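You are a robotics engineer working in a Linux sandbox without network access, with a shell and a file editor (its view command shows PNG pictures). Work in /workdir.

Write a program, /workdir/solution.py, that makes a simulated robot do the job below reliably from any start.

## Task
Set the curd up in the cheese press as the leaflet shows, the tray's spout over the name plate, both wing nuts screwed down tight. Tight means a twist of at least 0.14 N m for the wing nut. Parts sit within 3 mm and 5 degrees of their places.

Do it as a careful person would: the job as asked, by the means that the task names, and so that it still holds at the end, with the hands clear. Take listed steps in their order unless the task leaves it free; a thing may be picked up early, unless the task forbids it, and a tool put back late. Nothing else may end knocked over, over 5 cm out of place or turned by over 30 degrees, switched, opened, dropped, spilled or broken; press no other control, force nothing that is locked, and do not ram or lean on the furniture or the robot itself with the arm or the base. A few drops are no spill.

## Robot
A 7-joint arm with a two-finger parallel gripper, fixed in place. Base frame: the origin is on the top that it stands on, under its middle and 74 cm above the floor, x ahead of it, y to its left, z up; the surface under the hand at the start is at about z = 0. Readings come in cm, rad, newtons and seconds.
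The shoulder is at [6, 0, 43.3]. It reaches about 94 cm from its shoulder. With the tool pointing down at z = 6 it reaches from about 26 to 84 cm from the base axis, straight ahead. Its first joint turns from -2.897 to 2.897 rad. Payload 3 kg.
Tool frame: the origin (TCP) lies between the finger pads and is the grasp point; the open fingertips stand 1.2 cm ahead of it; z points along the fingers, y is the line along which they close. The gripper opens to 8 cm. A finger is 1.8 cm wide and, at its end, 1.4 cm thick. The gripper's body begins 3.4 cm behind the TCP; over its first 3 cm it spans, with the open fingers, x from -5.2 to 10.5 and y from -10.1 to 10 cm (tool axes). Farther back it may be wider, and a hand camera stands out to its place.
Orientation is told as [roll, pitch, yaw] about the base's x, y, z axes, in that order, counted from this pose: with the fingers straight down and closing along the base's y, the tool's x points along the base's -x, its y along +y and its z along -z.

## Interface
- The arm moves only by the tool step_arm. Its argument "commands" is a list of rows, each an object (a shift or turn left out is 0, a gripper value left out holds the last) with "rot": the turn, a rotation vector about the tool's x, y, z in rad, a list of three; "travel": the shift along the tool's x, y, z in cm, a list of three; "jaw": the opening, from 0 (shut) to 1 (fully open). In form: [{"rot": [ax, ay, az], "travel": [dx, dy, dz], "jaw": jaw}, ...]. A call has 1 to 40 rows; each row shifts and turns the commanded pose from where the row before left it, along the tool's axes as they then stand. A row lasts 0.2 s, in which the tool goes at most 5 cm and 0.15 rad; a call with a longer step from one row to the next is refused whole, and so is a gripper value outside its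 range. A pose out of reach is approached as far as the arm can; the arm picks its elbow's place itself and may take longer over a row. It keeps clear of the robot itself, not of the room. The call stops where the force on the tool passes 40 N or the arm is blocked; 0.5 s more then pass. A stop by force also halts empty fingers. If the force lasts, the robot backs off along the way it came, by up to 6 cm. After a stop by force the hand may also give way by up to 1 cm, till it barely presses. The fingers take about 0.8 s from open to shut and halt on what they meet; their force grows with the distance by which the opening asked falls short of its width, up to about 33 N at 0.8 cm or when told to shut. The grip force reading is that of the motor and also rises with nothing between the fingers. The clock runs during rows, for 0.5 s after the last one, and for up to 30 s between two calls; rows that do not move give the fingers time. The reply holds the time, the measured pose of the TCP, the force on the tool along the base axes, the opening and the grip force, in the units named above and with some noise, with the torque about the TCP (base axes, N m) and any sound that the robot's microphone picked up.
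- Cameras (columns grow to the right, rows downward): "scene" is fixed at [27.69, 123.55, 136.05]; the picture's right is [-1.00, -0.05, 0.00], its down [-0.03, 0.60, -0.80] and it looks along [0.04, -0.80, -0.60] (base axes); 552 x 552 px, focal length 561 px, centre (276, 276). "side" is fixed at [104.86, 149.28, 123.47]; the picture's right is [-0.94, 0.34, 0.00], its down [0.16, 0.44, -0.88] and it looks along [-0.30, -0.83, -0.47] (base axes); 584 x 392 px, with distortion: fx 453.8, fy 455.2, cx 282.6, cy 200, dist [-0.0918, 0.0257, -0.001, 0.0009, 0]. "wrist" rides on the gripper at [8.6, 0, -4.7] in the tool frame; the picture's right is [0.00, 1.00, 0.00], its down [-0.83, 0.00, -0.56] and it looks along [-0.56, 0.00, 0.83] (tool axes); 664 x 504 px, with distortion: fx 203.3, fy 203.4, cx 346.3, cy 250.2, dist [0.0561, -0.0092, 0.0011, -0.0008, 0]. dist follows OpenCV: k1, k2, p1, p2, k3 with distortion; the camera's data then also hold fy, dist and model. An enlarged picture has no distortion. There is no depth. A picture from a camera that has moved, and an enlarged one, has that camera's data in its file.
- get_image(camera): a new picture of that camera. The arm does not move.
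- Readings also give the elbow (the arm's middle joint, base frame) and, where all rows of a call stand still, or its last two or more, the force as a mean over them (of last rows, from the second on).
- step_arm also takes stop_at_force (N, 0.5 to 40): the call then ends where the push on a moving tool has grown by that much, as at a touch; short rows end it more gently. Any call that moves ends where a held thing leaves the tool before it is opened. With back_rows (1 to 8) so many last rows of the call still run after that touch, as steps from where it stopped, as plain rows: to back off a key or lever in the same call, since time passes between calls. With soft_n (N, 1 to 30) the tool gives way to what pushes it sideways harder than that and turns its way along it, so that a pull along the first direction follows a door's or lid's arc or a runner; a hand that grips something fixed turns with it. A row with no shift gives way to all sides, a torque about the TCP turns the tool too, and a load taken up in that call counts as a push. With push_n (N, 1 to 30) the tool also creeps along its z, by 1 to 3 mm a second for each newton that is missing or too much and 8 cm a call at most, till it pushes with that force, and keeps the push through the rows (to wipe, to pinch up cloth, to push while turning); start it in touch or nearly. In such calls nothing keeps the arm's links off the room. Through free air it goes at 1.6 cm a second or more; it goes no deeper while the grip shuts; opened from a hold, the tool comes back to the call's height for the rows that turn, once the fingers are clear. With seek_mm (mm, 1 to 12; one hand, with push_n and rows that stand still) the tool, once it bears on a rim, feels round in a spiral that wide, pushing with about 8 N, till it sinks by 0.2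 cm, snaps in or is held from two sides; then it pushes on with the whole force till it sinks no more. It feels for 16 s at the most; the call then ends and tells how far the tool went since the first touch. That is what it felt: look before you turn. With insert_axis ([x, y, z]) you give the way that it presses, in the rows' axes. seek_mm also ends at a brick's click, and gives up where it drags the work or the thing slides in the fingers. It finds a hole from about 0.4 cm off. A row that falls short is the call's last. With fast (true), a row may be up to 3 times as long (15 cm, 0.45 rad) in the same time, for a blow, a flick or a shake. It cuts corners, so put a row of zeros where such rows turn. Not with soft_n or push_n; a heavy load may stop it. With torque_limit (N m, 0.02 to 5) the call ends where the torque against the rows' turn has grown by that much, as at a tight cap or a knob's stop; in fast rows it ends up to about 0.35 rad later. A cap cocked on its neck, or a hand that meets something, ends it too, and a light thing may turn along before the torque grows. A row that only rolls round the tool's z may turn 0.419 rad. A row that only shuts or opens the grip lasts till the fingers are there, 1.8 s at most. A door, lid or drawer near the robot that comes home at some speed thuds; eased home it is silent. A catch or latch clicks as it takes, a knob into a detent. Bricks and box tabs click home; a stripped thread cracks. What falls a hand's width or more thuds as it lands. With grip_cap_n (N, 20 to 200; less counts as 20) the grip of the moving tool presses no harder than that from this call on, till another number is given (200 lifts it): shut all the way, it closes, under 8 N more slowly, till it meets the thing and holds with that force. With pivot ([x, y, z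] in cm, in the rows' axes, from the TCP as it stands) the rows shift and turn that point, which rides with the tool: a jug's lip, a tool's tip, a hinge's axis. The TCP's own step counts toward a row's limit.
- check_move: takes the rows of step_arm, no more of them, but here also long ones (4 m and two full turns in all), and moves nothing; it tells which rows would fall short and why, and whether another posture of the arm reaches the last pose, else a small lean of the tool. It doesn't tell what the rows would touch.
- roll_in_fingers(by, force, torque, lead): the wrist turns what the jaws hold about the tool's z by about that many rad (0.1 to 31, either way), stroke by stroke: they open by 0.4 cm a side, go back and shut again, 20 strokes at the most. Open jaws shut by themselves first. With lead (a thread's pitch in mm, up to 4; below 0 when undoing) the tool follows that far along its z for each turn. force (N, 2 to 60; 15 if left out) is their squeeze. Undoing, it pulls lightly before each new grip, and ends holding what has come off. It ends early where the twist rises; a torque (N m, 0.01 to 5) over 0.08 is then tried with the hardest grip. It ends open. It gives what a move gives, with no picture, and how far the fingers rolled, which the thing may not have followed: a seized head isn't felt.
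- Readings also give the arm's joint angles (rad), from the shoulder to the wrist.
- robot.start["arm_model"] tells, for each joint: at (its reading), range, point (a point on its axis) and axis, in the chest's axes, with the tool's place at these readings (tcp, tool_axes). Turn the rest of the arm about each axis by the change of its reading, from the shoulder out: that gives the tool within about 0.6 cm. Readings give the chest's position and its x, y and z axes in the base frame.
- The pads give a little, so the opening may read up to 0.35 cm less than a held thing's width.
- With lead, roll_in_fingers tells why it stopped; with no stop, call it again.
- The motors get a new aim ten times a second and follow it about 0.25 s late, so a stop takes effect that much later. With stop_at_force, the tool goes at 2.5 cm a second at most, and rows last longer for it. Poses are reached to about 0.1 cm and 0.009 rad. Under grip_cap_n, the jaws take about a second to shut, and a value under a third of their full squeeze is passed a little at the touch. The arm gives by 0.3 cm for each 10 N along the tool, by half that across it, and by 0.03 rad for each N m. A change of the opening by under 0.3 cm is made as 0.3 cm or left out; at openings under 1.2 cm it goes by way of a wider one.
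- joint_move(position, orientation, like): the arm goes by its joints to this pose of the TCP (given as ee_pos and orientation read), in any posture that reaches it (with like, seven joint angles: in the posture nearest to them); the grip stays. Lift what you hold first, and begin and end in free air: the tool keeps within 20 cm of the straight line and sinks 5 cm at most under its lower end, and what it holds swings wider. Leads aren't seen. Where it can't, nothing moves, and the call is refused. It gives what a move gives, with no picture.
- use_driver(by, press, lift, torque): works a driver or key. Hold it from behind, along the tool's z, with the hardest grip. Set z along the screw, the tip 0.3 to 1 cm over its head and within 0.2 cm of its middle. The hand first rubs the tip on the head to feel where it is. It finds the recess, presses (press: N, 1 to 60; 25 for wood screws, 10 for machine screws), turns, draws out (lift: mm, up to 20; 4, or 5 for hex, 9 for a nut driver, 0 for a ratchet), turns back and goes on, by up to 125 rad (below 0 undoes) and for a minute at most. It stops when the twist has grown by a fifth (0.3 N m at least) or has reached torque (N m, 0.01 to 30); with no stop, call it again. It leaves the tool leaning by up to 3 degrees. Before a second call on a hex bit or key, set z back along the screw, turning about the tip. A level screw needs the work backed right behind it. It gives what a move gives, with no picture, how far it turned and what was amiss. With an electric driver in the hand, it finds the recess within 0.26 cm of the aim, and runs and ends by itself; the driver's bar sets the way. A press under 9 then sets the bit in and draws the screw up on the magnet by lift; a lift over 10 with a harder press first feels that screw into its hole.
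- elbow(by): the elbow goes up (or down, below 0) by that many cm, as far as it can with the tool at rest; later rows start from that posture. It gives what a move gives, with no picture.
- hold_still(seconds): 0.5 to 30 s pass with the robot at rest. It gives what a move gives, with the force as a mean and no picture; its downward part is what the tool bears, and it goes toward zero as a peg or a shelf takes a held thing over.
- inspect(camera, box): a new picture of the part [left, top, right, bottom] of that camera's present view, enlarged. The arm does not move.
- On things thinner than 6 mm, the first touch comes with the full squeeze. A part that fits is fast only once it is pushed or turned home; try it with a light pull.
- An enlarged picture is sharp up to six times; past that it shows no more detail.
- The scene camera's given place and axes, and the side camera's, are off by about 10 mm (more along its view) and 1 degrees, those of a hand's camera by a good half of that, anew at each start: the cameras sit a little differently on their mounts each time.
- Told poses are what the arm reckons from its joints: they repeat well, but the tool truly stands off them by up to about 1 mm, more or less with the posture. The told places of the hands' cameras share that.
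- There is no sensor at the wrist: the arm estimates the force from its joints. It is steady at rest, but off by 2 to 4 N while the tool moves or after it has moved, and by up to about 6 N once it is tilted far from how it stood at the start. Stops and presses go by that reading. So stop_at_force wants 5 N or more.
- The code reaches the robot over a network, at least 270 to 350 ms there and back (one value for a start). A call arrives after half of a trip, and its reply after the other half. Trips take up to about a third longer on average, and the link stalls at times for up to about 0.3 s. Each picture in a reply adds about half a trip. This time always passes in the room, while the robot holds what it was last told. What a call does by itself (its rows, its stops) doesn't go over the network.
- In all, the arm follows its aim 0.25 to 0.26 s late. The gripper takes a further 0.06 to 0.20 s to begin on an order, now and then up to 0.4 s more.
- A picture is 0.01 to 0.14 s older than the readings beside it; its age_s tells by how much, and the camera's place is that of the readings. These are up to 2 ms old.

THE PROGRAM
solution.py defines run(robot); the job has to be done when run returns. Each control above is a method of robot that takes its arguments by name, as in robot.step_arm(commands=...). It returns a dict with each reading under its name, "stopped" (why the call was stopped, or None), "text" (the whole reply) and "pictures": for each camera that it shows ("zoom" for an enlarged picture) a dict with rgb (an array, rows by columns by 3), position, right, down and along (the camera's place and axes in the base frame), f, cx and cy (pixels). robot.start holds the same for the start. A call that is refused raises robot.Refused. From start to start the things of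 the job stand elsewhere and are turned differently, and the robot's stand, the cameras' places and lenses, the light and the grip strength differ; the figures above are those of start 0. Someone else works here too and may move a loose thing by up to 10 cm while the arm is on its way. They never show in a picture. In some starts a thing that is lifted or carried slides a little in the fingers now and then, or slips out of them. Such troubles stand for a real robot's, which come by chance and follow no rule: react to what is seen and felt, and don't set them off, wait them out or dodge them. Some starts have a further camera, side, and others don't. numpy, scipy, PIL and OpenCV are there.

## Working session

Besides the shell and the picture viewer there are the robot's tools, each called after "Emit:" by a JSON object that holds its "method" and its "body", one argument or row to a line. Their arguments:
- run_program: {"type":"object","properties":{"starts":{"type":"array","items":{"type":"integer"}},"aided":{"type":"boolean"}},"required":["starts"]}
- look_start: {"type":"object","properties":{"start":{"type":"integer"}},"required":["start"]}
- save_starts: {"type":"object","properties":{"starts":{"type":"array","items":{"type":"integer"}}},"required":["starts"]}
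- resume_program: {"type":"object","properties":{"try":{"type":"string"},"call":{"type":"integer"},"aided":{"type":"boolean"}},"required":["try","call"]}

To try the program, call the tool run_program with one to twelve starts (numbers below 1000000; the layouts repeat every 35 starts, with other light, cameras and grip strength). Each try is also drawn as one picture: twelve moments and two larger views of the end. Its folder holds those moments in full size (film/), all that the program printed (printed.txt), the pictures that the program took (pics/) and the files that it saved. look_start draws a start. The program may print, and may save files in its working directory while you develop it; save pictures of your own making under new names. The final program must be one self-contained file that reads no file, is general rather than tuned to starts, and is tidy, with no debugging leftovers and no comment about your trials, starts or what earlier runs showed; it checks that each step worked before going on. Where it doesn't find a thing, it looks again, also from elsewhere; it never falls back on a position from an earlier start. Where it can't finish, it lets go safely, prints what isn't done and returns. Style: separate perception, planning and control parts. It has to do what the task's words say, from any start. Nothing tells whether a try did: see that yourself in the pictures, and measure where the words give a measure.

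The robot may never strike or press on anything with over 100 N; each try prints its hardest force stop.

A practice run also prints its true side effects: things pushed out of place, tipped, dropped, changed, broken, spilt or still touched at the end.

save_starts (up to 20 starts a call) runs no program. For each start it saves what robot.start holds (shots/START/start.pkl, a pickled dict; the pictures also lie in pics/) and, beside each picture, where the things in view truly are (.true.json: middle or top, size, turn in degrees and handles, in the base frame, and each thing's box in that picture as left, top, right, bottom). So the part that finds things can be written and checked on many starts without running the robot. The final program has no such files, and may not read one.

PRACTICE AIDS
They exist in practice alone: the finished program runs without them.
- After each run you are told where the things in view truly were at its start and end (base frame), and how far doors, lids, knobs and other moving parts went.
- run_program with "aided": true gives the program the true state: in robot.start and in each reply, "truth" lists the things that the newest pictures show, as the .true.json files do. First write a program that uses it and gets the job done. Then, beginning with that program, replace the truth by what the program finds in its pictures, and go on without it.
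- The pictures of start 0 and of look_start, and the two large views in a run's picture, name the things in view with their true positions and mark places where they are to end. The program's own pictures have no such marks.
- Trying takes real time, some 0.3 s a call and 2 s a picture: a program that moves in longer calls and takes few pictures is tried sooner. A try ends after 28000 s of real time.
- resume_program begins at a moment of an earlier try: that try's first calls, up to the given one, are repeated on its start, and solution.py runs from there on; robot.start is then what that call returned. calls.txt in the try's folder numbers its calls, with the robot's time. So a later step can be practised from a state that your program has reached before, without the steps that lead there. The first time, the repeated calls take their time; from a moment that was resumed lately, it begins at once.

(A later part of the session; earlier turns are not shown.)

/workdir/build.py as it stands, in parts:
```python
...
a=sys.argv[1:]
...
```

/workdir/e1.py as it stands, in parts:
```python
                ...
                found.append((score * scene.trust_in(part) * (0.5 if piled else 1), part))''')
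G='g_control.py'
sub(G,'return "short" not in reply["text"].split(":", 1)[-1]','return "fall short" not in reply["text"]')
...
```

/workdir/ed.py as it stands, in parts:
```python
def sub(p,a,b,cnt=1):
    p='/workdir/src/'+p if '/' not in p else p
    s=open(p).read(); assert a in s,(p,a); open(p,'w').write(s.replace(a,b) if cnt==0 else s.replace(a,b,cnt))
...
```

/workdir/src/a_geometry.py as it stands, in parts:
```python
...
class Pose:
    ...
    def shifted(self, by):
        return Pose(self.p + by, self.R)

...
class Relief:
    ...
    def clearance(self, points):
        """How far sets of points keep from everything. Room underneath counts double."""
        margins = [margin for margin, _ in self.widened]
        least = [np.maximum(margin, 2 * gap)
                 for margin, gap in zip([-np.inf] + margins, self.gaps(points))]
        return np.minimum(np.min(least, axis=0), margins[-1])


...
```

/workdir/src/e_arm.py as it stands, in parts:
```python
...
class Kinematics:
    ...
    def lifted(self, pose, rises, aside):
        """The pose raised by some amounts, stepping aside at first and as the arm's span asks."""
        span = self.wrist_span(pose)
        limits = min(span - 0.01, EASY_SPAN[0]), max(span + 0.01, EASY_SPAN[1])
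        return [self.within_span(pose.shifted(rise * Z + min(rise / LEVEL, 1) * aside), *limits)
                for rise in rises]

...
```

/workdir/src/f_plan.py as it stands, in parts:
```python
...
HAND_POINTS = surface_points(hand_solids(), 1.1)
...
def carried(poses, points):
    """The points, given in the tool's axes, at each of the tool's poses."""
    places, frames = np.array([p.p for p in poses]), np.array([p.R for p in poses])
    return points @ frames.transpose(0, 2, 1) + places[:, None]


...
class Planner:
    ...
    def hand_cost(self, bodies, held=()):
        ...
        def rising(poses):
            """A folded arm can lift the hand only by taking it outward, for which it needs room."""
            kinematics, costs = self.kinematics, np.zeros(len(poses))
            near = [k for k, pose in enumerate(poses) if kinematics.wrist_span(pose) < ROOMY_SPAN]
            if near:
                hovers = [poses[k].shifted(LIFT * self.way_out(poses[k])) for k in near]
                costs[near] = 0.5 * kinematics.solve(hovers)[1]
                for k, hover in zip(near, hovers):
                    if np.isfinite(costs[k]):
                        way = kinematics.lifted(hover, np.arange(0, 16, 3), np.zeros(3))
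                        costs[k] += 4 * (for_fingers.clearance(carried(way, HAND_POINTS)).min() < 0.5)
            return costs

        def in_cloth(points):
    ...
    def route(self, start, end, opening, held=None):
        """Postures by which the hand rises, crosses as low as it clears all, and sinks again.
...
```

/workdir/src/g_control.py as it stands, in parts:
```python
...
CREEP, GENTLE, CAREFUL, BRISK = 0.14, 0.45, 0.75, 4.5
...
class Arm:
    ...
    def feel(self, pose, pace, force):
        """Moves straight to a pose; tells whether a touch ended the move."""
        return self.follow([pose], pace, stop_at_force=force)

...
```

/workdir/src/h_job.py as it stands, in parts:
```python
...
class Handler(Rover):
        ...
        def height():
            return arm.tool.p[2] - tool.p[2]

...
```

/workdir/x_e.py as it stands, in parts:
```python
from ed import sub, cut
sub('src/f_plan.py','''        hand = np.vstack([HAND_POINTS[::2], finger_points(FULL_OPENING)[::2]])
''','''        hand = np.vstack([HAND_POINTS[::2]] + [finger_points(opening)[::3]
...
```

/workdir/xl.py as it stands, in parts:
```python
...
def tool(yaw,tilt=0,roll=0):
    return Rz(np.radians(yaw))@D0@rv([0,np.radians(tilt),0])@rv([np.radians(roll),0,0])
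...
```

```bash
cd /workdir && cat src/h_job.py src/h_screw.py
```

```text
# ======================================================================================
# Control: handling the parts
# ======================================================================================

SOFT_SQUEEZE, SOFT_HOLD = 0.7, 2.4
NUDGES = [(0, 0), (0, 0), (0.17, 0), (-0.17, 0), (0, 0.17), (0, -0.17), (0.33, 0), (-0.33, 0)]


class Handler(Rover):
    def hover_over(self, part, tool, opening):
        """The pose from which the fingers go straight to a grip, with their tips over the part."""
        out = self.planner.way_out(tool)
        depth = (part.corners @ out).max() - (tool(finger_points(opening)) @ out).min()
        return self.kinematics.within_span(tool.shifted(out * max(depth + 2, 4)), 0, FULL_STRETCH)

    def pick_up(self, kind, pick, views):
        """Takes a part as planned; tells False if that has to be planned anew."""
        arm, scene, grip = self.arm, self.scene, pick.grip
        part = Part(kind, pick.part)
        hover = self.hover_over(part, pick.tool, grip.opening)
        arm.set_jaws(grip.opening)
        try:
            self.travel(hover, pick.tool)
        except NoWay:
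            return False
        if not arm.reaches([pick.tool]):
            self.planner.unreached.append(pick.tool)
            return False
        shift = self.last_look(part, pick, views)
        if shift is None:
            return False
        tool, hover = pick.tool.nudged(shift), hover.nudged(shift)
        arm.settle(hover, 0.1)
        out = unit(hover.p - tool.p)
        touched = arm.feel(tool.shifted(0.6 * out), GENTLE, 7) or arm.feel(tool, CREEP, 6)
        if touched and (arm.tool.p - tool.p) @ out > 0.3:
            arm.follow([hover], 1.0)
            self.planner.unreached.append(pick.tool)
            raise Setback(f"the fingers met something on their way to the {kind.name}")
        if not self.close_on(kind, grip.width):
            arm.set_jaws(grip.opening)
            arm.follow([hover], 1.0)
            if kind.soft:
                return False
            raise Setback(f"the fingers did not close on the {kind.name} as they should")
        scene.loose = scene.others(part)
        return self.lift(part, grip, hover)

    def last_look(self, part, pick, views):
        """The twist that brings a grip true, or None if the part lies otherwise than planned."""
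        scene = self.scene
        view, screens = self.look(padded(part, 1.5)), scene.screens + scene.others(part)
        if view.shows(part.pose(part.shape.skin), screens).mean() < 0.2:
            return np.zeros(6)
        seen = sharpened(part, [view, *views], scene.ground, screens, 0.25)[1]
        seen = fit(seen, [view], narrowing(0.2), slack(0.2, 0.01, 0.1, 1), screens)
        if (likeness(seen, [view], screens, 0.4) < 0.6 * SURE
                and support(seen, [view], screens, 0.4) < 1.3 * SURE):
            self.planner.unreached.append(pick.tool)
            raise Setback(f"the {part.kind.name} has gone from under the hand")
        shift = (seen.pose @ pick.grip.tool).twist_from(pick.tool)
        if (abs(shift[2]) < 0.25 and np.linalg.norm(shift[:2]) < 0.5
                and angle(seen.pose.axis, part.pose.axis) < 0.14):
            return shift * (1, 1, 0, 0, 0, 1)
        scene.loose = scene.others(part) + [seen]
        views.append(view)
        return None

    def close_on(self, kind, width):
        """Shuts the fingers on a part; tells whether they hold it as they should.

        A soft part gets a single order, as the jaws may begin an order with a hard push. Where
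        that dents it the grip is slack, and the next one goes across it another way.
        """
        arm, dents = self.arm, self.planner.dents
        if kind.soft:
            arm.send([{"jaw": (width - SOFT_SQUEEZE) / FULL_OPENING}, {}, {}, {}])
            dents.append(arm.tool.R[:, 1])
            firm = arm.steady_grip_force() > SOFT_HOLD - 0.25 * max(0, len(dents) - 3)
        else:
            arm.set_jaws(0.0)
            firm = -0.45 < arm.width - width < 0.35
        self.grip_width = arm.width
        return firm

    def lift(self, part, grip, hover):
        """Lifts a part that the fingers have shut on; a soft one that slides is put back."""
        arm, tool, kind = self.arm, self.arm.tool, part.kind
        self.note_held(part.placed(grip.tool.inv()))
        if kind.soft and abs(grip.tool.R[1, 1]) > 0.9:
            self.held.shape = Squashed(kind.shape, (arm.width + 0.05) / grip.width)
        gripped, first = self.held, tool.shifted(unit(hover.p - tool.p))
        if all(arm.feel(first, GENTLE, 15) for _ in range(2)) or arm.follow([hover], 1.2):
            self.check_hold()
            self.let_go(grip)
            raise Setback(f"the {kind.name} was not lifted")
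        self.look_in_hand()
        slide = np.linalg.norm(self.held.middle - gripped.middle)
        if kind.soft and slide > 0.4 + 0.2 * len(self.planner.dents):
            self.set_down(tool, part.corners[:, 2].min())
        return self.held is not None

    def look_in_hand(self, beside=np.zeros((0, 3))):
        """Notes how the held part sits between the pads now, and gives the view."""
        self.check_hold()
        expected = self.held.placed(self.arm.tool @ self.held.pose)
        view = self.look(np.vstack([padded(expected, 1.0), beside]))
        score, part = in_hand(expected.placed(view.tool @ self.held.pose), view)
        if score > 0.3:
            self.held = part.placed(view.tool.inv() @ part.pose)
        return view

    @property
    def grip(self):
        squash = SOFT_SQUEEZE * self.held.kind.soft
        return Grip(self.held.pose.inv(), self.arm.width + squash, 0.0, True)

    def let_go(self, grip):
        """Opens the fingers and draws them away; gives the part as it was when let go."""
        arm = self.arm
        part = Part(self.held.kind, arm.tool @ self.held.pose)
        arm.set_jaws(grip.release)
        self.note_held(None)
        arm.follow([self.hover_over(part, arm.tool, grip.release)], 1.2)
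        return part

    def set_down(self, tool, level):
        """Lowers the held part to a level, with the tool near a pose, and notes it as loose."""
        arm = self.arm
        lowest = (tool @ self.held.pose)(self.held.shape.corners)[:, 2].min()
        tool = tool.shifted(Z * max(level + 0.06 - lowest, -0.1))
        if not arm.feel(tool.shifted(0.7 * Z), GENTLE, 6):
            arm.feel(tool, CREEP, 6)
        part = self.let_go(self.grip)
        self.scene.loose.append(part)
        return part

    def put_aside(self, upright, avoided=()):
        """Sets the held part down on a free spot of the board."""
        part = self.held.placed(self.arm.tool @ self.held.pose)
        put = self.planner.laying_down(part, self.grip, upright, avoided)
        self.travel(put.tool and put.tool.shifted(3 * Z), put.tool)
        self.look_in_hand()
        return self.set_down(put.tool, BOARD_TOP)

    def guide_for(self, step):
        """The body by which a step's part is lined up, and how far a fit may move it."""
        scene = self.scene
        top = scene.press.pose @ Pose([step.side * POST_X, 0, POST_TOP])
        if step.side or step.kind is CROSSBAR_KIND:
            return Body(POST_TIP if step.side else POST_PAIR, top), slack(0.2, 0.015, 0.1, 0.15)
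        below = {FOLLOWER_KIND: MOULD_KIND, BLOCK_KIND: FOLLOWER_KIND}.get(step.kind)
        if below:
            return next(p for p in scene.stack if p.kind is below), slack(0.2, 0.03, 0.3, 1)
        return scene.press, slack(0.1, 0.02, 0.05, 0.4)

    def sight_seat(self, step):
        """With the part in hand over its seat, measures both; gives the seat's pose."""
        guide, leeway = self.guide_for(step)
        seat = seat_of(step, self.scene.press)
        view = self.look_in_hand(padded(guide, 0.7) if guide.shape is not POST_TIP
                                 else around(guide.pose.p - 0.7 * Z, 1.3))
        screens = [self.held.placed(view.tool @ self.held.pose)] + [
            body for body in self.scene.stack if body.shape is not guide.shape]
        shifts = [0 * X] + [0.2 * R[0] for R in yaws(6)] * (guide.shape in (POST_TIP, POST_PAIR))
        found = [refit(guide.placed(guide.pose.shifted(shift)), [view], (0.4, 0.15), leeway,
                       screens, 0.15) for shift in shifts]
        score, seen = max(found, key=lambda find: find[0] * np.exp(
            -4 * np.sum((find[1].pose.p - guide.pose.p) ** 2)))
        if score < max(0.2, 0.45 - 0.08 * self.setbacks):
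            raise Setback("the seat is not seen where it was")
        if guide.shape is PRESS:
            self.scene.press = seen
        place = seen.pose.p
        if isinstance(guide, Part):
            # This guide has play itself: the aim leans toward the bed's middle and draws it there.
            place = place + np.clip((seat.p - place) / 2, -0.08, 0.08)
        return Pose(np.r_[place[:2], seat.p[2]],
                    seen.pose.R if guide.shape in (PRESS, POST_PAIR) else seat.R)

    def squared_to(self, seat):
        """The tool's pose that has the held part upright on a seat, turned as little as may be."""
        kind, R = self.held.kind, self.arm.tool.R @ self.held.pose.R
        if kind in (TRAY_KIND, CROSSBAR_KIND):
            R = max(seat.R @ yaws(kind.turns), key=lambda other: np.sum(other * R))
        return Pose(seat.p, swing(R[:, 2], Z) @ R) @ self.held.pose.inv()

    def insert(self, step):
        """Brings the held part down its guide onto its seat, and lets it go."""
        for _ in range(4):
            put = self.planner.insertion(step, self.grip)
            if not put.tool:
                break
            with contextlib.suppress(NoWay):
                if self.seat_from(step, put):
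                    return self.let_go(self.grip)
            self.planner.unreached.append(put.tool)
        raise Setback(f"the {step.kind.name} does not go onto its seat")

    def seat_from(self, step, put):
        """Tries to seat the held part with the hand as planned; tells whether it sits."""
        arm, kind, jams = self.arm, step.kind, 0
        entry, drop = kind.entry - kind.seat, put.part.p[2] - seat_of(step, self.scene.press).p[2]
        to_lookout = min(self.planner.lookouts(step),
                         key=lambda by: self.planner.posture_cost([put.tool.shifted(by)])[0])
        self.travel(put.tool.shifted(to_lookout - drop * Z), put.tool)
        for tries, nudge in enumerate(NUDGES):
            seat = self.sight_seat(step)
            if arm.miss(self.squared_to(seat).shifted(to_lookout)) > 0.35:
                arm.settle(self.squared_to(seat).shifted(to_lookout), 0.1)
                seat = self.sight_seat(step)
            tool = self.squared_to(seat)
            across = unit(tool.R[:, 1] * (1, 1, 0))
            aim = tool.shifted(nudge[0] * np.cross(Z, across) + nudge[1] * across)
            arm.settle(aim.shifted(Z * to_lookout[2]), 0.5)
            if self.lower(aim, entry, drop) and (kind is not NUT_KIND or self.start_thread()):
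                return True
            height, part = arm.tool.p[2] - tool.p[2], arm.tool @ self.held.pose
            arm.follow([self.squared_to(part.shifted(Z * max(rise - height, 0)))
                        for rise in (entry + 0.3, to_lookout[2])], 1.0)
            arm.settle(self.squared_to(seat).shifted(to_lookout), 0.3)
            jams += kind is SPRING_KIND and height < entry - 0.8
            if jams > 1:
                raise Setback("the spring sits askew in the fingers")
            if tries and height > entry + 0.8:
                break
        return False

    def lower(self, tool, entry, drop):
        """Lowers the hand to drop over a pose, past a guide's entry; tells if it got there.

        It creeps all the way, since whatever a part strikes may rest on the curd.
        """
        arm, kind = self.arm, self.held.kind
        enough = drop + kind.proud

        def height():
            return arm.tool.p[2] - tool.p[2]

        def sink(goal):
            """A touch that comes twice at one height is real, and the way past it is felt for."""
            while height() > enough or goal < drop:
                before = height()
                if before < goal or not arm.feel(arm.tool.shifted((goal - before) * Z), CREEP, 6):
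                    break
                self.check_hold()
                if height() < enough:
                    return False
                if height() > before - 0.08:
                    if not level() or height() > kind.seeks_below:
                        return False
                    arm.seek_down()
                    if height() > before - 0.25 or height() < enough:
                        return False
            return True

        def level():
            """A crossbar that rests on a post swings between the pads, with no force to tell."""
            if kind is CROSSBAR_KIND:
                self.look_in_hand()
            return kind is not CROSSBAR_KIND or angle(arm.tool.R @ self.held.pose.axis, Z) < 2 * DEG

        if not arm.feel(tool.shifted((entry + 0.6) * Z), CREEP, 6):
            arm.settle(tool.shifted((entry + 0.6) * Z))
            if all(sink(entry - by) and level() for by in (0.55, 1.1) if kind is CROSSBAR_KIND):
                sink(drop - 0.08)
        self.check_hold()
        return height() < enough

    def start_thread(self):
        """Turns the held nut on the post's tip, and tells whether a light pull finds it fast."""
        arm, nut = self.arm, self.arm.tool(self.held.pose.p)
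        turns = np.linspace(0, STARTING_TURN, 15)[1:]
        arm.follow([turned_about(nut, arm.tool, -by) for by in turns], push_n=5, torque_limit=0.7)
        fast = arm.feel(arm.tool.shifted(0.6 * Z), CREEP, 7)
        self.check_hold()
        return bool(fast)

    def look_at_seat(self, step, rotation):
        """(likeness, part, views) for what shows on a step's seat, from two sides."""
        scene, kind = self.scene, step.kind
        ideal = Part(kind, Pose(seat_of(step, scene.press).p, swing(rotation[:, 2], Z) @ rotation))
        views = self.look_from_two_sides(around(ideal.middle + kind.shape.middle[2] * Z, 0.4),
                                         12 + 1.2 * kind.shape.reach, padded(ideal, 1.2), 0.5)

        def fits(rises):
            spins = yaws(8, np.pi) if kind is NUT_KIND else yaws(1)
            return [refit(ideal.placed(ideal.pose.shifted(rise * Z)).turned(R), views,
                          (0.5, 0.25, 0.12), slack(0.3, 0.2, 3, 8), scene.screens, 0.2)
                    for rise in rises for R in spins]

        found = fits((0, -0.5) if kind is NUT_KIND else (0, 0.3, 1.2))
        if best(found)[0] < SURE:
            found += fits(np.arange(1.9, kind.entry - kind.seat + 0.4, 0.7))
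        seen = best(found)[1]
        if kind is TRAY_KIND:
            seen = by_its_spout(seen, views, scene.screens)[1]
        return likeness(seen, views, scene.screens, 0.2, give=0.1), seen, views

    def check_seat(self, step, rotation, least=0.25):
        """Notes the part that shows on a seat as seated, or as loose; gives it and the views."""
        score, part, views = self.look_at_seat(step, rotation)
        if score < least:
            raise Setback(f"no {step.kind.name} is seen on its seat")
        if not sits_in_place(step, part, self.scene.press):
            self.measure_press()
        if sits_in_place(step, part, self.scene.press):
            self.scene.note_seated(step, part)
        else:
            self.scene.loose = self.scene.others(part) + [part]
        return part, views


# ======================================================================================
# Control: screwing the wing nuts down
# ======================================================================================

STROKE, WING_LAG = 210 * DEG, 40 * DEG
ROUND_HUB, CLEAR_OF_WINGS, OVER_NUT = 1.95, 5.2, 1.85
NEAR_WASHER = WASHER_KIND.seat + 0.5 + 0.27
FAST, SLOW, INCH = 0.41, 0.08, 0.035
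# The twist is read to about 0.15 N m, so the aim lies well over the 0.14 N m that is asked.
TIGHT = 0.55
BEARING = 5.0


class Screwer(Handler):
    """Turns a nut half a turn a stroke: the pads stand loosely round its hub and push its wings."""

    def nut_on(self, step):
        return Part(NUT_KIND, self.scene.press.pose @ self.scene.seated[step])

    def stroke_pose(self, nut, left):
        """The tool on a nut, with so much of the stroke still before it."""
        kinematics = self.kinematics
        yaw = (kinematics.azimuth(nut.pose.p) - (kinematics.low[6] + kinematics.high[6]) / 2
               - STROKE / 2 + left)
        return Pose(nut.pose.p + OVER_NUT * Z, tool_axes(yaw))

    def stroke_left(self, nut):
        left = heading(self.arm.tool.R) - heading(self.stroke_pose(nut, 0).R)
        return (left + 1) % (2 * np.pi) - 1

    def measure_nut(self, step):
        """With the open fingers round a nut, looks at it from both ends of a stroke."""
        arm, nut, views = self.arm, self.nut_on(step), []
        for left in sorted((0.0, STROKE), key=lambda left: abs(left - self.stroke_left(nut))):
            arm.roll(self.stroke_left(nut) - left, FAST, CLEAR_OF_WINGS)
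            views.append(self.look(padded(nut, 0.9)))
        score, seen = best(refit(nut.turned(R), views, (0.4,), slack(0.3, 0.3, 0.3, 15), (), 0.4)
                           for R in yaws(8, np.pi))
        if score < 0.4:
            raise Setback("the wing nut is not seen on its post")
        self.scene.note_seated(step, seen)

    def reach_round_nut(self, step):
        tool = self.stroke_pose(self.nut_on(step), 0.0)
        self.arm.set_jaws(CLEAR_OF_WINGS)
        self.travel(tool.shifted(3 * Z))
        if self.arm.feel(tool, GENTLE, 7):
            raise Setback("the fingers met something beside the wing nut")
        self.measure_nut(step)

    def stroke(self, step, pace):
        """One stroke; tells whether it ended with the nut tight.

        Wings that resist force the pads apart, so the grip force tells a real twist from noise.
        """
        arm, nut = self.arm, self.nut_on(step)
        wings = heading(nut.pose.R) - heading(self.stroke_pose(nut, 0).R)
        to_turn = (wings - WING_LAG - 0.2) % np.pi + 0.2
        left = min(to_turn + WING_LAG, STROKE)
        arm.roll(self.stroke_left(nut) - left, FAST, CLEAR_OF_WINGS)
        arm.settle(self.stroke_pose(nut, left), 0.09)
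        idle, jaws, tight = arm.torque[2], ROUND_HUB, False
        for _ in range(20):
            bearing = arm.grip_force > BEARING and jaws is None
            arm.roll(INCH if bearing else left, pace, jaws,
                     torque_limit=0.3 if pace < FAST else 0.6)
            left, jaws = self.stroke_left(nut), None
            tight = arm.grip_force > 2 * BEARING and arm.torque[2] - idle > TIGHT
            if tight or left < (-0.2 if arm.grip_force > BEARING else 0.05):
                break
        arm.set_jaws(CLEAR_OF_WINGS)
        turned = max(0.0, to_turn - left)
        self.scene.seated[step] = self.scene.press.pose.inv() @ Pose(
            nut.pose.p - Z * turned / (2 * np.pi) * THREAD_PITCH, turn(-Z * turned) @ nut.pose.R)
        return tight

    def leave_nut(self):
        self.arm.set_jaws(CLEAR_OF_WINGS)
        self.arm.follow([self.arm.tool.shifted(4 * Z)], 1.5)

    def run_down(self, step):
        """Spins a nut down till it is about to bear on its washer."""
        self.reach_round_nut(step)
        while self.scene.seated[step].p[2] > NEAR_WASHER:
            before = self.scene.seated[step].p[2]
            for _ in range(5):
                if self.scene.seated[step].p[2] > NEAR_WASHER and self.stroke(step, FAST):
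                    return self.leave_nut()
            expected = self.scene.seated[step].p[2]
            self.measure_nut(step)
            if before - expected > 0.2 > 2 * (before - self.scene.seated[step].p[2]):
                raise Setback("the wing nut does not follow the thread")
        return self.leave_nut()

    def tighten(self, step):
        self.reach_round_nut(step)
        if not any(self.stroke(step, SLOW) for _ in range(12)):
            raise Setback("the wing nut does not come tight")
        self.measure_nut(step)
        self.leave_nut()
```

```bash
cd /workdir && cat src/i_run.py; cat devhooks.py; cat t29.py t19.py; cat build.py
```

```text
# ======================================================================================
# Control: the job
# ======================================================================================

MOST_SETBACKS = 14


class Job(Screwer):
    def __init__(self, robot):
        super().__init__(robot)
        self.tightened = []

    def prepare(self):
        for _ in range(3):
            try:
                self.survey(self.find_press())
                return self.measure_press()
            except Setback as setback:
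                print("While looking round:", setback)
        raise GiveUp("the press could not be measured")

    def fetch(self, step):
        """Takes a part for a step from where it lies to its seat, laying it anew if need be."""
        scene, moves = self.scene, 0
        seat = seat_of(step, scene.press)
        noted = sorted((part for part in scene.loose if part.kind is step.kind),
                       key=lambda part: np.linalg.norm((part.middle - seat.p)[:2]) > 3)
        if not noted:
            raise Setback("none is in sight")
        part, views = self.examine(noted[0])
        if step.kind is not NUT_KIND and sits_in_place(step, part, scene.press):
            return scene.note_seated(step, part)
        for _ in range(12):
            transfer = self.planner.transfer(part, step, moves)
            if not transfer:
                self.planner.unreached.clear()
                self.make_room(part, step)
            elif not self.pick_up(step.kind, transfer.pick, views):
                part = min((p for p in scene.loose if p.kind is step.kind),
                           key=lambda p: np.linalg.norm(p.middle - part.middle))
            elif not transfer.to_seat:
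                part, views = self.examine(self.put_aside(transfer.put.part.axis[2] > 0.85))
                moves += 1
            elif step.kind is NUT_KIND:
                return scene.note_seated(step, self.insert(step))
            else:
                part, views = self.check_seat(step, self.insert(step).pose.R)
                if step in scene.seated:
                    return None
        raise Setback("it was not brought into a good grip")

    def make_room(self, part, step):
        """Moves aside a neighbour that keeps the hand from a part."""
        for rough in self.planner.in_the_way(part, step):
            neighbour, views = self.examine(rough)
            transfer = self.planner.relocation(neighbour, EASY)
            if transfer:
                if self.pick_up(neighbour.kind, transfer.pick, views):
                    self.put_aside(transfer.put.part.axis[2] > 0.85,
                                   [Body(KEPT_FREE, Pose(p.middle * (1, 1, 0)))
                                    for p in (part, neighbour)])
                return
        raise Setback("no way to take it was found")

    def carry_out(self, step, tight=False):
        """Works on a step till it is done, taking stock anew after each setback."""
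        self.planner.unreached.clear()
        for self.setbacks in range(MOST_SETBACKS):
            try:
                if self.setbacks:
                    self.recover(step)
                if step not in self.scene.seated:
                    self.fetch(step)
                if step.kind is NUT_KIND and (self.scene.seated[step].p[2] > NEAR_WASHER):
                    self.run_down(step)
                if tight:
                    self.tighten(step)
                    self.tightened.append(step)
                return
            except (Setback, self.arm.robot.Refused) as setback:
                print(f"Setback with the {step.kind.name}: {setback}")
        raise GiveUp(f"the {step.kind.name} gave too many setbacks")

    def free_hand(self):
        """Puts down what the hand holds, opens it and lifts it."""
        arm = self.arm
        if self.still_holds():
            self.put_aside(True)
        arm.set_jaws(min(max(arm.width + 1.0, 3.0), FULL_OPENING))
        arm.follow([self.kinematics.within_span(arm.tool.shifted(4 * Z), 0, FULL_STRETCH)])

    def recover(self, step):
        """Frees the hand and looks for the step's part: on its seat, then all round."""
        scene, seat = self.scene, seat_of(step, self.scene.press)
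        left_there = not self.still_holds() and np.linalg.norm((self.arm.tool.p - seat.p)[:2]) < 10
        self.free_hand()
        scene.seated.pop(step, None)
        scene.update()
        self.measure_press()
        if left_there or step.kind is NUT_KIND:
            score, part, _ = self.look_at_seat(step, seat.R)
            if score > SURE and sits_in_place(step, part, scene.press):
                return scene.note_seated(step, part)
            if score > 1.2 * SURE and scene.trust_in(part) > 0.6:
                scene.loose = scene.others(part) + [part]
                return None
        if self.setbacks % 3:
            return self.survey(slant=0.4 * (self.setbacks % 2 == 0))
        return self.survey(self.overview(self.kinematics.azimuth(scene.press.pose.p)), spread=1.25)

    def run(self):
        self.prepare()
        for step in LEAFLET_STEPS:
            self.carry_out(step)
        for step in reversed(NUT_STEPS):
            self.carry_out(step, tight=True)

    def left_to_do(self):
        seated = self.scene.seated if self.scene else ()
        return ([f"seat a {step.kind.name}" for step in LEAFLET_STEPS if step not in seated]
                + ["tighten a wing nut" for step in NUT_STEPS if step not in self.tightened])

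    def withdraw(self):
        """Lets go safely and takes the hand well clear."""
        arm = self.arm
        try:
            self.free_hand()
        except (Setback, arm.robot.Refused):
            if self.still_holds():
                arm.feel(arm.tool.shifted(-arm.tool.p[2] * Z), GENTLE, 6)
                self.let_go(self.grip)
        clear = arm.tool.shifted(Z * max(0, 34 - arm.tool.p[2]))
        arm.follow([self.kinematics.within_span(clear, *EASY_SPAN)])


def run(robot):
    job = Job(robot)
    try:
        job.run()
        print("The press is set up, and both wing nuts are tight.")
    except Exception as reason:
        print(f"Stopped: {reason}. Not done: {', '.join(job.left_to_do())}.")
    job.withdraw()


# ---- development hooks (not in the final build)
import pickle as _pk, time as _tm, os as _os, traceback as _tb
from PIL import Image as _Im, ImageDraw as _Dr
cv2.setNumThreads(1)
np.set_printoptions(precision=2, suppress=True, linewidth=200)
_D = dict(n=0, calls=0, t=0.0, k=0)
_print = print
def print(*a):
    with open('log.txt', 'a') as f: _print(f"[{_D['calls']}|{_D['t']:.0f}]", *a, file=f)
class _Spy:
    def __init__(s, r): s.r = r; s.start = r.start; s.Refused = r.Refused
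    def __getattr__(s, n):
        f = getattr(s.r, n)
        def g(**k):
            _D['calls'] += 1
            try: r = f(**k)
            except s.Refused as e: print('     REFUSED', n, str(e)[:160], np.round(k.get('position', 0), 1), _D.get('q'), np.array(k.get('like', 0))); raise
            if n == 'joint_move' and np.abs(np.array(r['joint angles']) - k['like']).max() > .35: print('     UNLIKE', np.array(k['like']), np.array(r['joint angles']), r['ee_pos'])
            _D['t'] = r.get('time', _D['t'])
            if r.get('stopped'): print('     STOP', r['stopped'].split(';')[0].replace('stopped in ', '').replace('the force on the tool changed by as much as was asked', 'F')[:90], r.get('ee_pos'), r.get('contact_force'))
            if 'joint angles' in r: _D['q'] = np.array(r['joint angles'])
            _D['text'] = r.get('text', '')
            if 'gripper_force' in r: _D['gf'] = r['gripper_force']
            if r.get('sound') or r.get('sounds') or 'heard' in r.get('text', ''): print('     SOUND', [l for l in r['text'].split('\n') if 'sound' in l or 'heard' in l])
            if n == 'check_move' and 'short' in r['text']: print('     check', r['text'][:200])
            return r
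        return g
def _ov(view, bodies, label, screens=()):
    im = np.ascontiguousarray((255 * np.clip(view.rgb / 255., 0, 1) ** .75).astype(np.uint8))
    for b, c in zip(bodies, [(255, 0, 255), (0, 255, 255)] * 9):
        (P,), T, (vis,) = b.shape.edges(b.pose.local([view.eye.p])); W = b.pose(P[vis])
        for u in view.project(W[view.shows(W, screens)]): cv2.circle(im, (int(u[0] * 16), int(u[1] * 16)), 18, c, -1, cv2.LINE_AA, 4)
    cv2.putText(im, f"{_D['calls']} {label}", (5, 28), 0, .9, (255, 255, 0), 2); _D['k'] += 1
    _Im.fromarray(im).save(f"ov_{_D['calls']:04d}_{_D['k'] % 10}_{label.split()[0]}.jpg", quality=85)
def _dump(name, **k):
    def enc(v):
        if isinstance(v, View): return ('View', {a: enc(b) for a, b in v.__dict__.items() if a not in ('screens', 'rgb')}, cv2.imencode('.png', v.rgb)[1], v.opening)
        if isinstance(v, Part): return ('Part', v.kind.name, v.pose.p, v.pose.R)
        if isinstance(v, Body): return ('Body', [n for n, s in globals().items() if s is v.shape][0], v.pose.p, v.pose.R)
        if isinstance(v, Pose): return ('Pose', v.p, v.R)
        if isinstance(v, list): return [enc(x) for x in v]
        return v
    _pk.dump({a: enc(b) for a, b in k.items()}, open(name, 'wb'))
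def _dec(v):
    if isinstance(v, list): return [_dec(x) for x in v]
    if isinstance(v, tuple) and v and isinstance(v[0], str):
        if v[0] == 'Pose': return Pose(*v[1:])
        if v[0] == 'Part': return Part([s.kind for s in LEAFLET_STEPS if s.kind.name == v[1]][0], Pose(*v[2:]))
        if v[0] == 'Body': return Body(globals()[v[1]], Pose(*v[2:]))
        if v[0] == 'View':
            w = View.__new__(View); w.__dict__.update({a: _dec(b) for a, b in v[1].items()}); w.rgb = cv2.imdecode(v[2], 1)
            w.screens = [Body(hand_shape(round(v[3], 1)), w.tool)]; return w
    return v
def _state(job):
    S = job.scene
    return dict(press=S.press, board=S.board, leaflets=S.leaflets, cloth=cv2.imencode('.png', np.uint8(S.cloth.heights * 20))[1], centre=S.cloth.centre, loose=S.loose,
                seated=[[LEAFLET_STEPS.index(s), p] for s, p in S.seated.items()], mount=job.arm.mount, grey=job.grey)
def _scene(d):
    S = Scene(d['press']); S.board, S.leaflets, S.loose = d['board'], d['leaflets'], d['loose']; S.cloth = Relief(d['centre']); S.cloth.heights[:] = cv2.imdecode(d['cloth'], 0) / 20
    S.seated = {LEAFLET_STEPS[i]: p for i, p in d['seated']}; S.update(); return S
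def _load(f): return {a: _dec(b) for a, b in _pk.load(open(f, 'rb')).items()}
def _desc(job, p):
    B = job.scene.press.pose; return f"{p.kind.name} at {B.local(p.middle)} axis {B.R.T @ p.pose.axis}"
def _wrap(owner, name):
    def deco(f):
        old = owner[name] if isinstance(owner, dict) else getattr(owner, name)
        new = lambda *a, **k: f(old, *a, **k)
        owner.__setitem__(name, new) if isinstance(owner, dict) else setattr(owner, name, new)
    return deco
@_wrap(View, '__init__')
def _(old, s, pic, tcp, opening, *a): s.opening = opening; old(s, pic, tcp, opening, *a)
@_wrap(Rover, 'look')
def _(old, s, *a, **k): v = old(s, *a, **k); _D['views'] = _D.get('views', [])[-5:] + [v]; return v
@_wrap(Rover, 'survey')
def _(old, s, *a, **k):
    old(s, *a, **k); print('SURVEY', [f"{p.kind.name[:3]}{s.scene.press.pose.local(p.middle)[:2].round()}" for p in s.scene.loose])
    _dump(f"survey_{_D['calls']}.pkl", views=_D['views'], **_state(s))
@_wrap(Rover, 'measure_press')
def _(old, s):
    old(s); P = s.scene.press; print('press', P.pose.p, round(rotvec(P.pose.R)[2] / DEG, 2), round(support(P, _D['views'][-2:], s.scene.stack, .4), 2))
@_wrap(Rover, 'examine')
def _(old, s, rough):
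    try: p, views = old(s, rough)
    except Setback:
        _dump(f"exam_{_D['calls']}.pkl", views=_D['views'][-3:], part=rough, **_state(s)); _ov(_D['views'][-1], [rough], 'notfound'); raise
    _dump(f"exam_{_D['calls']}.pkl", views=views, part=p, **_state(s))
    print(' exam', _desc(s, p), [round(float(likeness(p, [v], s.scene.screens)), 2) for v in views]); _ov(views[-1], [p], 'exam'); return p, views
@_wrap(Planner, 'transfer')
def _(old, s, part, step, *a):
    t = _tm.process_time(); r = old(s, part, step, *a)
    if r.pick: print(f"  plan seat={r.to_seat} {r.pick.cost:.1f}+{r.put.cost:.1f} tilt {angle(r.pick.tool.axis, -Z) / DEG:.0f}>{angle(r.put.tool.axis, -Z) / DEG:.0f} lean {angle(r.put.part.axis, Z) / DEG:.0f} grip {r.pick.grip.tool.p} w {r.pick.grip.width:.1f} cpu {_tm.process_time() - t:.0f}")
    return r
@_wrap(globals(), 'in_hand')
def _(old, e, view):
    sc, p = old(e, view); d = p.pose.twist_from(e.pose); T = view.tool.R.T
    print(f"  hand {sc:.2f} d {T @ (p.middle - e.middle)} rot {(T @ d[3:] / DEG).round(1)} w {view.opening}"); _ov(view, [p], 'hand')
    _dump(f"hand_{_D['calls']}.pkl", view=view, expected=e, part=p); return sc, p
@_wrap(Handler, 'sight_seat')
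def _(old, s, step):
    a = seat_of(step, s.scene.press); g = s.guide_for(step)[0]; r = old(s, step); print('  seat shift', r.p - a.p)
    _dump(f"seat_{_D['calls']}.pkl", view=_D['views'][-1], guide=g, held=s.held, **_state(s))
    if g.shape is not PRESS: _ov(_D['views'][-1], [g.placed(Pose(np.r_[r.p[:2], g.pose.p[2]], g.pose.R))], 'guide')
    return r
@_wrap(Handler, 'lower')
def _(old, s, tool, entry, drop):
    r = old(s, tool, entry, drop); print('  lower', r, s.arm.tool.p - tool.p, 'drop', round(drop, 2), 'F', s.arm.force); return r
@_wrap(Handler, 'look_at_seat')
def _(old, s, step, R):
    sc, p, views = old(s, step, R); _ov(views[-1], [p], 'seated', s.scene.screens); _dump(f"check_{_D['calls']}.pkl", views=views, part=p, **_state(s))
    print(f"  seat check {step.kind.name}: {sc:.2f} off {p.pose.p - seat_of(step, s.scene.press).p} tilt {angle(p.pose.axis, Z) / DEG:.1f}", 'ok' if sits_in_place(step, p, s.scene.press) else 'BAD'); return sc, p, views
@_wrap(Handler, 'close_on')
def _(old, s, kind, w):
    r = old(s, kind, w)
    if kind.soft or not r: print('  close', r, round(w, 2), s.arm.width, s.arm.grip_force, _D.get('steady') if kind.soft else '')
    return r
@_wrap(Arm, 'steady_grip_force')
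def _(old, s):
    a = s.width, s.grip_force; r = old(s); _D['steady'] = f'first {a} mean {r:.1f}'; return r
@_wrap(Arm, 'seek_down')
def _(old, s):
    a = s.tool.p; old(s); print('  SEEK', s.tool.p - a, _D['text'].split('\n')[0][:200])
@_wrap(Screwer, 'start_thread')
def _(old, s):
    z = s.arm.tool.p[2]; r = old(s); print('  thread', r, round(s.arm.tool.p[2] - z, 2), s.arm.force, s.arm.torque); return r
@_wrap(Screwer, 'measure_nut')
def _(old, s, step):
    a = s.nut_on(step)
    try: old(s, step)
    finally: _dump(f"nut_{_D['calls']}.pkl", views=_D['views'][-2:], part=a, **_state(s))
    b = s.nut_on(step); print(f"  nut {step.side} z {b.pose.p[2]:.2f} d {b.pose.p - a.pose.p} dyaw {((heading(b.pose.R) - heading(a.pose.R)) / DEG + 90) % 180 - 90:.0f} sup {support(b, _D['views'][-2:], (), .4):.2f} q {s.arm.joints}"); _ov(_D['views'][-1], [b], 'nut')
@_wrap(Screwer, 'stroke')
def _(old, s, step, pace):
    _D['loaded'] = []; r = old(s, step, pace)
    if r or len(_D['loaded']) > 2: print(f"   stroke {step.side} z {s.nut_on(step).pose.p[2]:.2f} {r} left {s.stroke_left(s.nut_on(step)) / DEG:.0f} T/w/gf {' '.join(_D['loaded'])}")
    return r
@_wrap(Arm, 'roll')
def _(old, s, *a, **k):
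    r = old(s, *a, **k); _D.setdefault('loaded', []).append(f"{s.torque[2]}/{s.width}/{_D['gf']}"); return r
@_wrap(Arm, 'follow')
def _(old, s, poses, *a, **k):
    q = s.joints; r = old(s, poses, *a, **k)
    if not r and len(poses) > 1 and not k and s.miss(poses[-1]) > 0.5:
        i = int(np.argmin([s.miss(p) for p in poses])); print(f'   SHORT {i}/{len(poses)} at', s.tool.p, 'miss', round(s.miss(poses[i]), 1), 'q', q, '>', s.joints, 'goal', poses[-1].p, [l for l in _D['text'].split('\n') if 'short' in l][:1])
    return r
@_wrap(Planner, 'route')
def _(old, s, a, b, *k):
    if _D.get('goal') is b: print('   REROUTE at', a[0].p, a[1], 'to', b[0].p, b[1], 'miss', round(a[0].apart_from(b[0]), 1))
    _D['goal'] = b; return old(s, a, b, *k)
@_wrap(Handler, 'pick_up')
def _(old, s, kind, pick, views):
    try: return old(s, kind, pick, views)
    except Setback:
        _dump(f"pick_{_D['calls']}.pkl", view=_D['views'][-1], views=list(views), part=Part(kind, pick.part), **_state(s)); raise
@_wrap(Job, 'carry_out')
def _(old, s, step, tight=False):
    if step not in s.scene.seated or tight: _dump(f"state_{_D['calls']}.pkl", **_state(s)); print('STEP', step.kind.name, step.side, 'tight' * tight, f'cpu {_tm.process_time():.0f}')
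    old(s, step, tight)
@_wrap(Job, 'run')
def _(old, s):
    try: old(s)
    except GiveUp: raise
    except Exception as e: print('CRASH', _tb.format_exc()[-1200:]); _print('CRASH', repr(e)); raise
@_wrap(Job, 'prepare')
def _(old, s):
    if not RESUME: return old(s)
    d = _load(RESUME); s.scene = _scene(d); s.planner = Planner(s.kinematics, s.scene); s.arm.mount, s.grey = d['mount'], d['grey']
@_wrap(globals(), 'run')
def _(old, robot):
    r = _Spy(robot)
    if RESUME:
        _D['calls'] = int(RESUME.split('_')[-1][:-4]); f = _os.path.dirname(RESUME) + '/start.pkl'
        st = _pk.load(open(f if _os.path.exists(f) else '/workdir/shots/%d/start.pkl' % (int(RESUME.split('start')[1].split('/')[0]) % 35), 'rb'))
        r.start = {**st, **robot.start, 'pictures': st['pictures'], 'chest position': st['chest position'], 'chest axes': st['chest axes']}
    _pk.dump({**r.start, 'pictures': {'wrist': r.start['pictures']['wrist']}}, open('start.pkl', 'wb'))
    try: old(r)
    except Exception as e: print(_tb.format_exc()[-1200:]); _print(repr(e))
    print('END cpu', round(_tm.process_time()))
exec(open('dl.py').read())
run,name=sys.argv[1:3]
d=_load(f'runs/{run}/{name}.pkl'); S=_scene(d); K=Kinematics(pickle.load(open(f'runs/{run}/start.pkl','rb'))); pl=Planner(K,S)
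part=d['part']; step=[s for s in LEAFLET_STEPS if s.kind is part.kind and s not in S.seated][0]
t=time.process_time(); r=pl.transfer(part,step); print('cpu',time.process_time()-t, r.cost, r.to_seat)
class H: pass
h=H(); h.planner=pl; h.kinematics=K
g=r.pick.grip; hov=Handler.hover_over(h,Part(part.kind,r.pick.part),r.pick.tool,g.opening)
print('pick',r.pick.tool.p,r.pick.tool.R[:,2],r.pick.tool.R[:,0],K.solve([r.pick.tool]),'span',K.wrist_span(r.pick.tool),'hover',hov.p,K.wrist_span(hov))
T=d['views'][-1].tool; a=T,K.posture_for(T); b=hov,K.posture_for(hov,r.pick.tool)
way=[a[1]]+pl.route(a,b,g.opening); rel=S.standing.with_bodies(S.loose); pts=np.vstack([HAND_POINTS,finger_points(g.opening)])
for p,q in zip(way,way[1:]):
    Q=sweep(p,q); _,_,P,R=K.forward(Q); W=pts@R.transpose(0,2,1)+P[:,None]
    print(P[-1],q,np.round([rel.clearance(W).min(),S.stand.distance(W).min(),pl.link_room(Q).min()],1))
# offline routes on the truth of all layouts: least clearance along each route
exec(open('t10.py').read().split("if __name__")[0])
class H: pass
for f in sorted(glob.glob('src/[g-h]_*.py')): exec(compile(open(f).read(),f,'exec'))
def check(pl, a, b, opening, held, tag):
    K=pl.kinematics; t0=time.process_time(); way=[a[1]]+pl.route(a,b,opening,held); cpu=time.process_time()-t0
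    S=pl.scene; rel=S.standing.with_bodies(S.loose); pts=np.vstack([HAND_POINTS,finger_points(opening)]+([held.pose(held.shape.skin)] if held else []))
    worst=[9,9,9]; n=0; dur=0
    for p,q in zip(way,way[1:]):
        if np.abs(p-q).max()<.012: continue
        n+=1; dur+=1.1+np.abs(p-q).max()/.75
        Q=sweep(p,q); _,_,P,R=K.forward(Q); W=pts@R.transpose(0,2,1)+P[:,None]
        worst=np.minimum(worst,[rel.clearance(W).min(),S.stand.distance(W).min(),pl.link_room(Q).min()])
    miss=b[0].apart_from(K.tool_at(way[-1])); STAT.append((n,dur,cpu))
    if min(worst)<0.6 or miss>.2: return f' {tag}{np.round(worst,1)}'+(f'miss{miss:.1f}' if miss>.2 else '')
    return ''
STAT=[]
for s in map(int,sys.argv[2:]):
    S=world(s,int(sys.argv[1]))
    if not S: continue
    Kn=Kinematics(pickle.load(open(f'shots/{s}/start.pkl','rb'))); pl=Planner(Kn,S); o=''; h=H(); h.planner=pl; h.kinematics=Kn
    now=Kn.tool_at(Kn.zero),Kn.zero
    def go(T,then,opening,held,tag):
        global now,o
        if T is None: o+=' NONE'+tag; return
        g=T,Kn.posture_for(T,then); o+=check(pl,now,g,opening,held,tag); now=g
    for step in LEAFLET_STEPS:
        ps=[p for p in S.loose if p.kind is step.kind]; nm=step.kind.name[:3]
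        for rep in range(4):
            if not ps: break
            part=ps[0]; r=pl.transfer(part,step,rep)
            if not r.pick: o+=' FAIL'+nm; S.loose.remove(part); break
            go(pl.viewpoint(around(part.middle,.5),15+1.3*part.shape.reach,now[0],slant=.45),None,4,None,nm+'V')
            g=r.pick.grip; go(Handler.hover_over(h,Part(part.kind,r.pick.part),r.pick.tool,g.opening),r.pick.tool,g.opening,None,nm+'H')
            held=part.placed(g.tool.inv()); S.loose.remove(part); k=step.kind
            T=r.put.tool.shifted(Z*(k.entry-r.put.part.p[2]+HOVER_GAP)-5*S.press.pose.R[:,1]*(k is CROSSBAR_KIND)) if r.to_seat else r.put.tool.shifted(3*Z)
            go(T,r.put.tool,g.width,held,nm+('S' if r.to_seat else 'A')); S.loose.append(part)
            T=Handler.hover_over(h,Part(k,r.put.part),r.put.tool,g.release); now=T,Kn.posture_for(T,r.put.tool)
            p=apply(S,part,r)
            if not p: break
            ps=[p]
        S.seated[step]=Pose([step.side*POST_X,0,step.kind.seat]); S.update()
    print(s,o,flush=True)
A=np.array(STAT); print('pieces,dur,cpu mean',A.mean(0),'max',A.max(0))
import sys,glob
s=''.join(open(f).read() for f in sorted(glob.glob('/workdir/src/[a-z]_*.py')))
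a=sys.argv[1:]
if a[:1]!=['final']:
    s+=open('/workdir/devhooks.py').read()+f"RESUME = {('/workdir/'+a[0]) if a and a[0]!='-' else None!r}\n"
    if len(a)>1: s+=open(a[1]).read()
compile(s,'solution.py','exec'); open('/workdir/solution.py','w').write(s); print(s.count('\n'),'lines')
```

```bash
cd /workdir && cat > /tmp/e.py <<'EOF'
exec(open('ed.py').read())
sub('f_plan.py','''                        way = kinematics.lifted(hover, np.arange(0, 16, 3), np.zeros(3))
                        costs[k] += 4 * (for_fingers.clearance(carried(way, HAND_POINTS)).min() < 0.5)
''','''                        way = kinematics.lifted(hover, np.arange(0, 16, 3), np.zeros(3))
                        room = for_fingers.clearance(carried(way, HAND_POINTS)).min()
                        costs[k] += 4 * (room < 0.5)
''')
sub('g_control.py','import','import') if False else None
sub('h_job.py','''            while height() > enough or goal < drop:
                before = height()
                if before < goal or not arm.feel(arm.tool.shifted((goal - before) * Z), CREEP, 6):
                    break
''','''            while height() > goal:
                before = height()
                if not arm.feel(arm.tool.shifted((goal - before) * Z), CREEP, 6):
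                    break
''')
sub('./t19.py','way=[a[1]]+pl.route(a,b,opening,held); cpu=time.process_time()-t0','way=pl.route(a,b,opening,held); cpu=time.process_time()-t0\n    if way is None: return " NOWAY"+tag\n    way=[a[1]]+way')
EOF
python3 /tmp/e.py; cat ed.py; awk 'length>100{print FILENAME": "FNR}' src/*; python3 build.py; export OMP_NUM_THREADS=1; (python3 t29.py 047_start84 exam_388; python3 t29.py 047_start84 exam_592;  python3 t29.py 047_start90 exam_711) 2>&1 | tail -50
```

```text
def sub(p,a,b,cnt=1):
    p='/workdir/src/'+p if '/' not in p else p
    s=open(p).read(); assert a in s,(p,a); open(p,'w').write(s.replace(a,b) if cnt==0 else s.replace(a,b,cnt))
def cut(p,a,b,new):
    p='/workdir/src/'+p if '/' not in p else p
    s=open(p).read(); i=s.index(a); j=s.index(b,i+1) if b else len(s); open(p,'w').write(s[:i]+new+s[j:])
3167 lines
cpu 7.210048493 3.5681851105783204 False
pick [22.77  5.71  4.  ] [-0.33 -0.36 -0.88] [-0.88 -0.23  0.42] (array([[ 0.5 ,  0.58, -0.16,  2.86, -0.72,  0.21,  0.76]]), array([0.58])) span 25.71581069065419 hover [22.43  6.58  7.88] 23.401466919898038
[24.55 16.91 17.88] [ 0.8  -0.05  0.01  2.93 -0.36  0.65 -0.22] [ 1.5  6.6 17.2]
[25.4   8.32 18.47] [ 0.33 -0.13  0.17  3.01 -0.21  0.72  0.36] [ 1.5  5.7 18.1]
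[22.43  6.58 10.38] [ 0.37  0.26  0.02  2.99 -0.55  0.42  0.63] [ 1.5  2.7 10.8]
[22.43  6.58  7.88] [ 0.42  0.39 -0.06  2.94 -0.63  0.33  0.7 ] [1.5 2.7 8.4]
cpu 7.7463443540000005 3.619182981320798 False
pick [22.76  5.7   3.99] [-0.33 -0.36 -0.88] [-0.88 -0.23  0.42] (array([[ 0.5 ,  0.58, -0.16,  2.86, -0.72,  0.21,  0.76]]), array([0.58])) span 25.708790701286784 hover [22.42  6.58  7.88] 23.392754365457535
[24.5  16.9  17.88] [ 0.8  -0.05  0.01  2.93 -0.35  0.65 -0.22] [ 1.5  6.5 17.2]
[25.39  8.32 18.46] [ 0.33 -0.13  0.17  3.01 -0.21  0.72  0.36] [ 1.5  5.7 18.1]
[22.42  6.58 10.38] [ 0.37  0.26  0.02  2.99 -0.55  0.42  0.63] [ 1.5  2.6 10.8]
[22.42  6.58  7.88] [ 0.42  0.39 -0.06  2.94 -0.63  0.33  0.7 ] [1.5 2.6 8.4]
cpu 1.5562027299999999 5.9069884891003435 False
pick [16.15 19.03  2.62] [-0.42  0.   -0.91] [-0.91  0.    0.42] (array([[ 0.87,  0.64,  0.18,  2.71,  1.46,  0.26, -0.46]]), array([0.35])) span 26.718531382010426 hover [17.84 19.03  6.24] 25.119307791419434
[19.94 20.06 13.74] [ 1.08  0.1  -0.04  2.99  0.86  0.29 -3.01] [ 1.5  3.1 17.1]
[20.93 21.26 16.47] [ 1.07 -0.03 -0.1   3.01  0.6   0.37 -2.81] [ 1.5  3.9 19.1]
[21.81 22.23 19.38] [ 1.02 -0.15 -0.1   3.01  0.42  0.46 -2.68] [ 0.9  5.5 20.3]
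[22.14 22.53 22.16] [ 0.96 -0.27 -0.08  3.01  0.32  0.57 -2.6 ] [ 1.5  8.  21.9]
[19.56 20.69 21.74] [ 0.91 -0.27 -0.08  3.01  0.46  0.73  0.45] [ 1.5  7.9 23.7]
[17.84 19.03  8.74] [ 0.93  0.35  0.07  2.87  1.13  0.38 -0.14] [ 1.5  1.9 12.8]
[17.84 19.03  6.24] [ 0.9   0.47  0.11  2.8   1.24  0.33 -0.25] [ 1.5  1.9 10.5]
```

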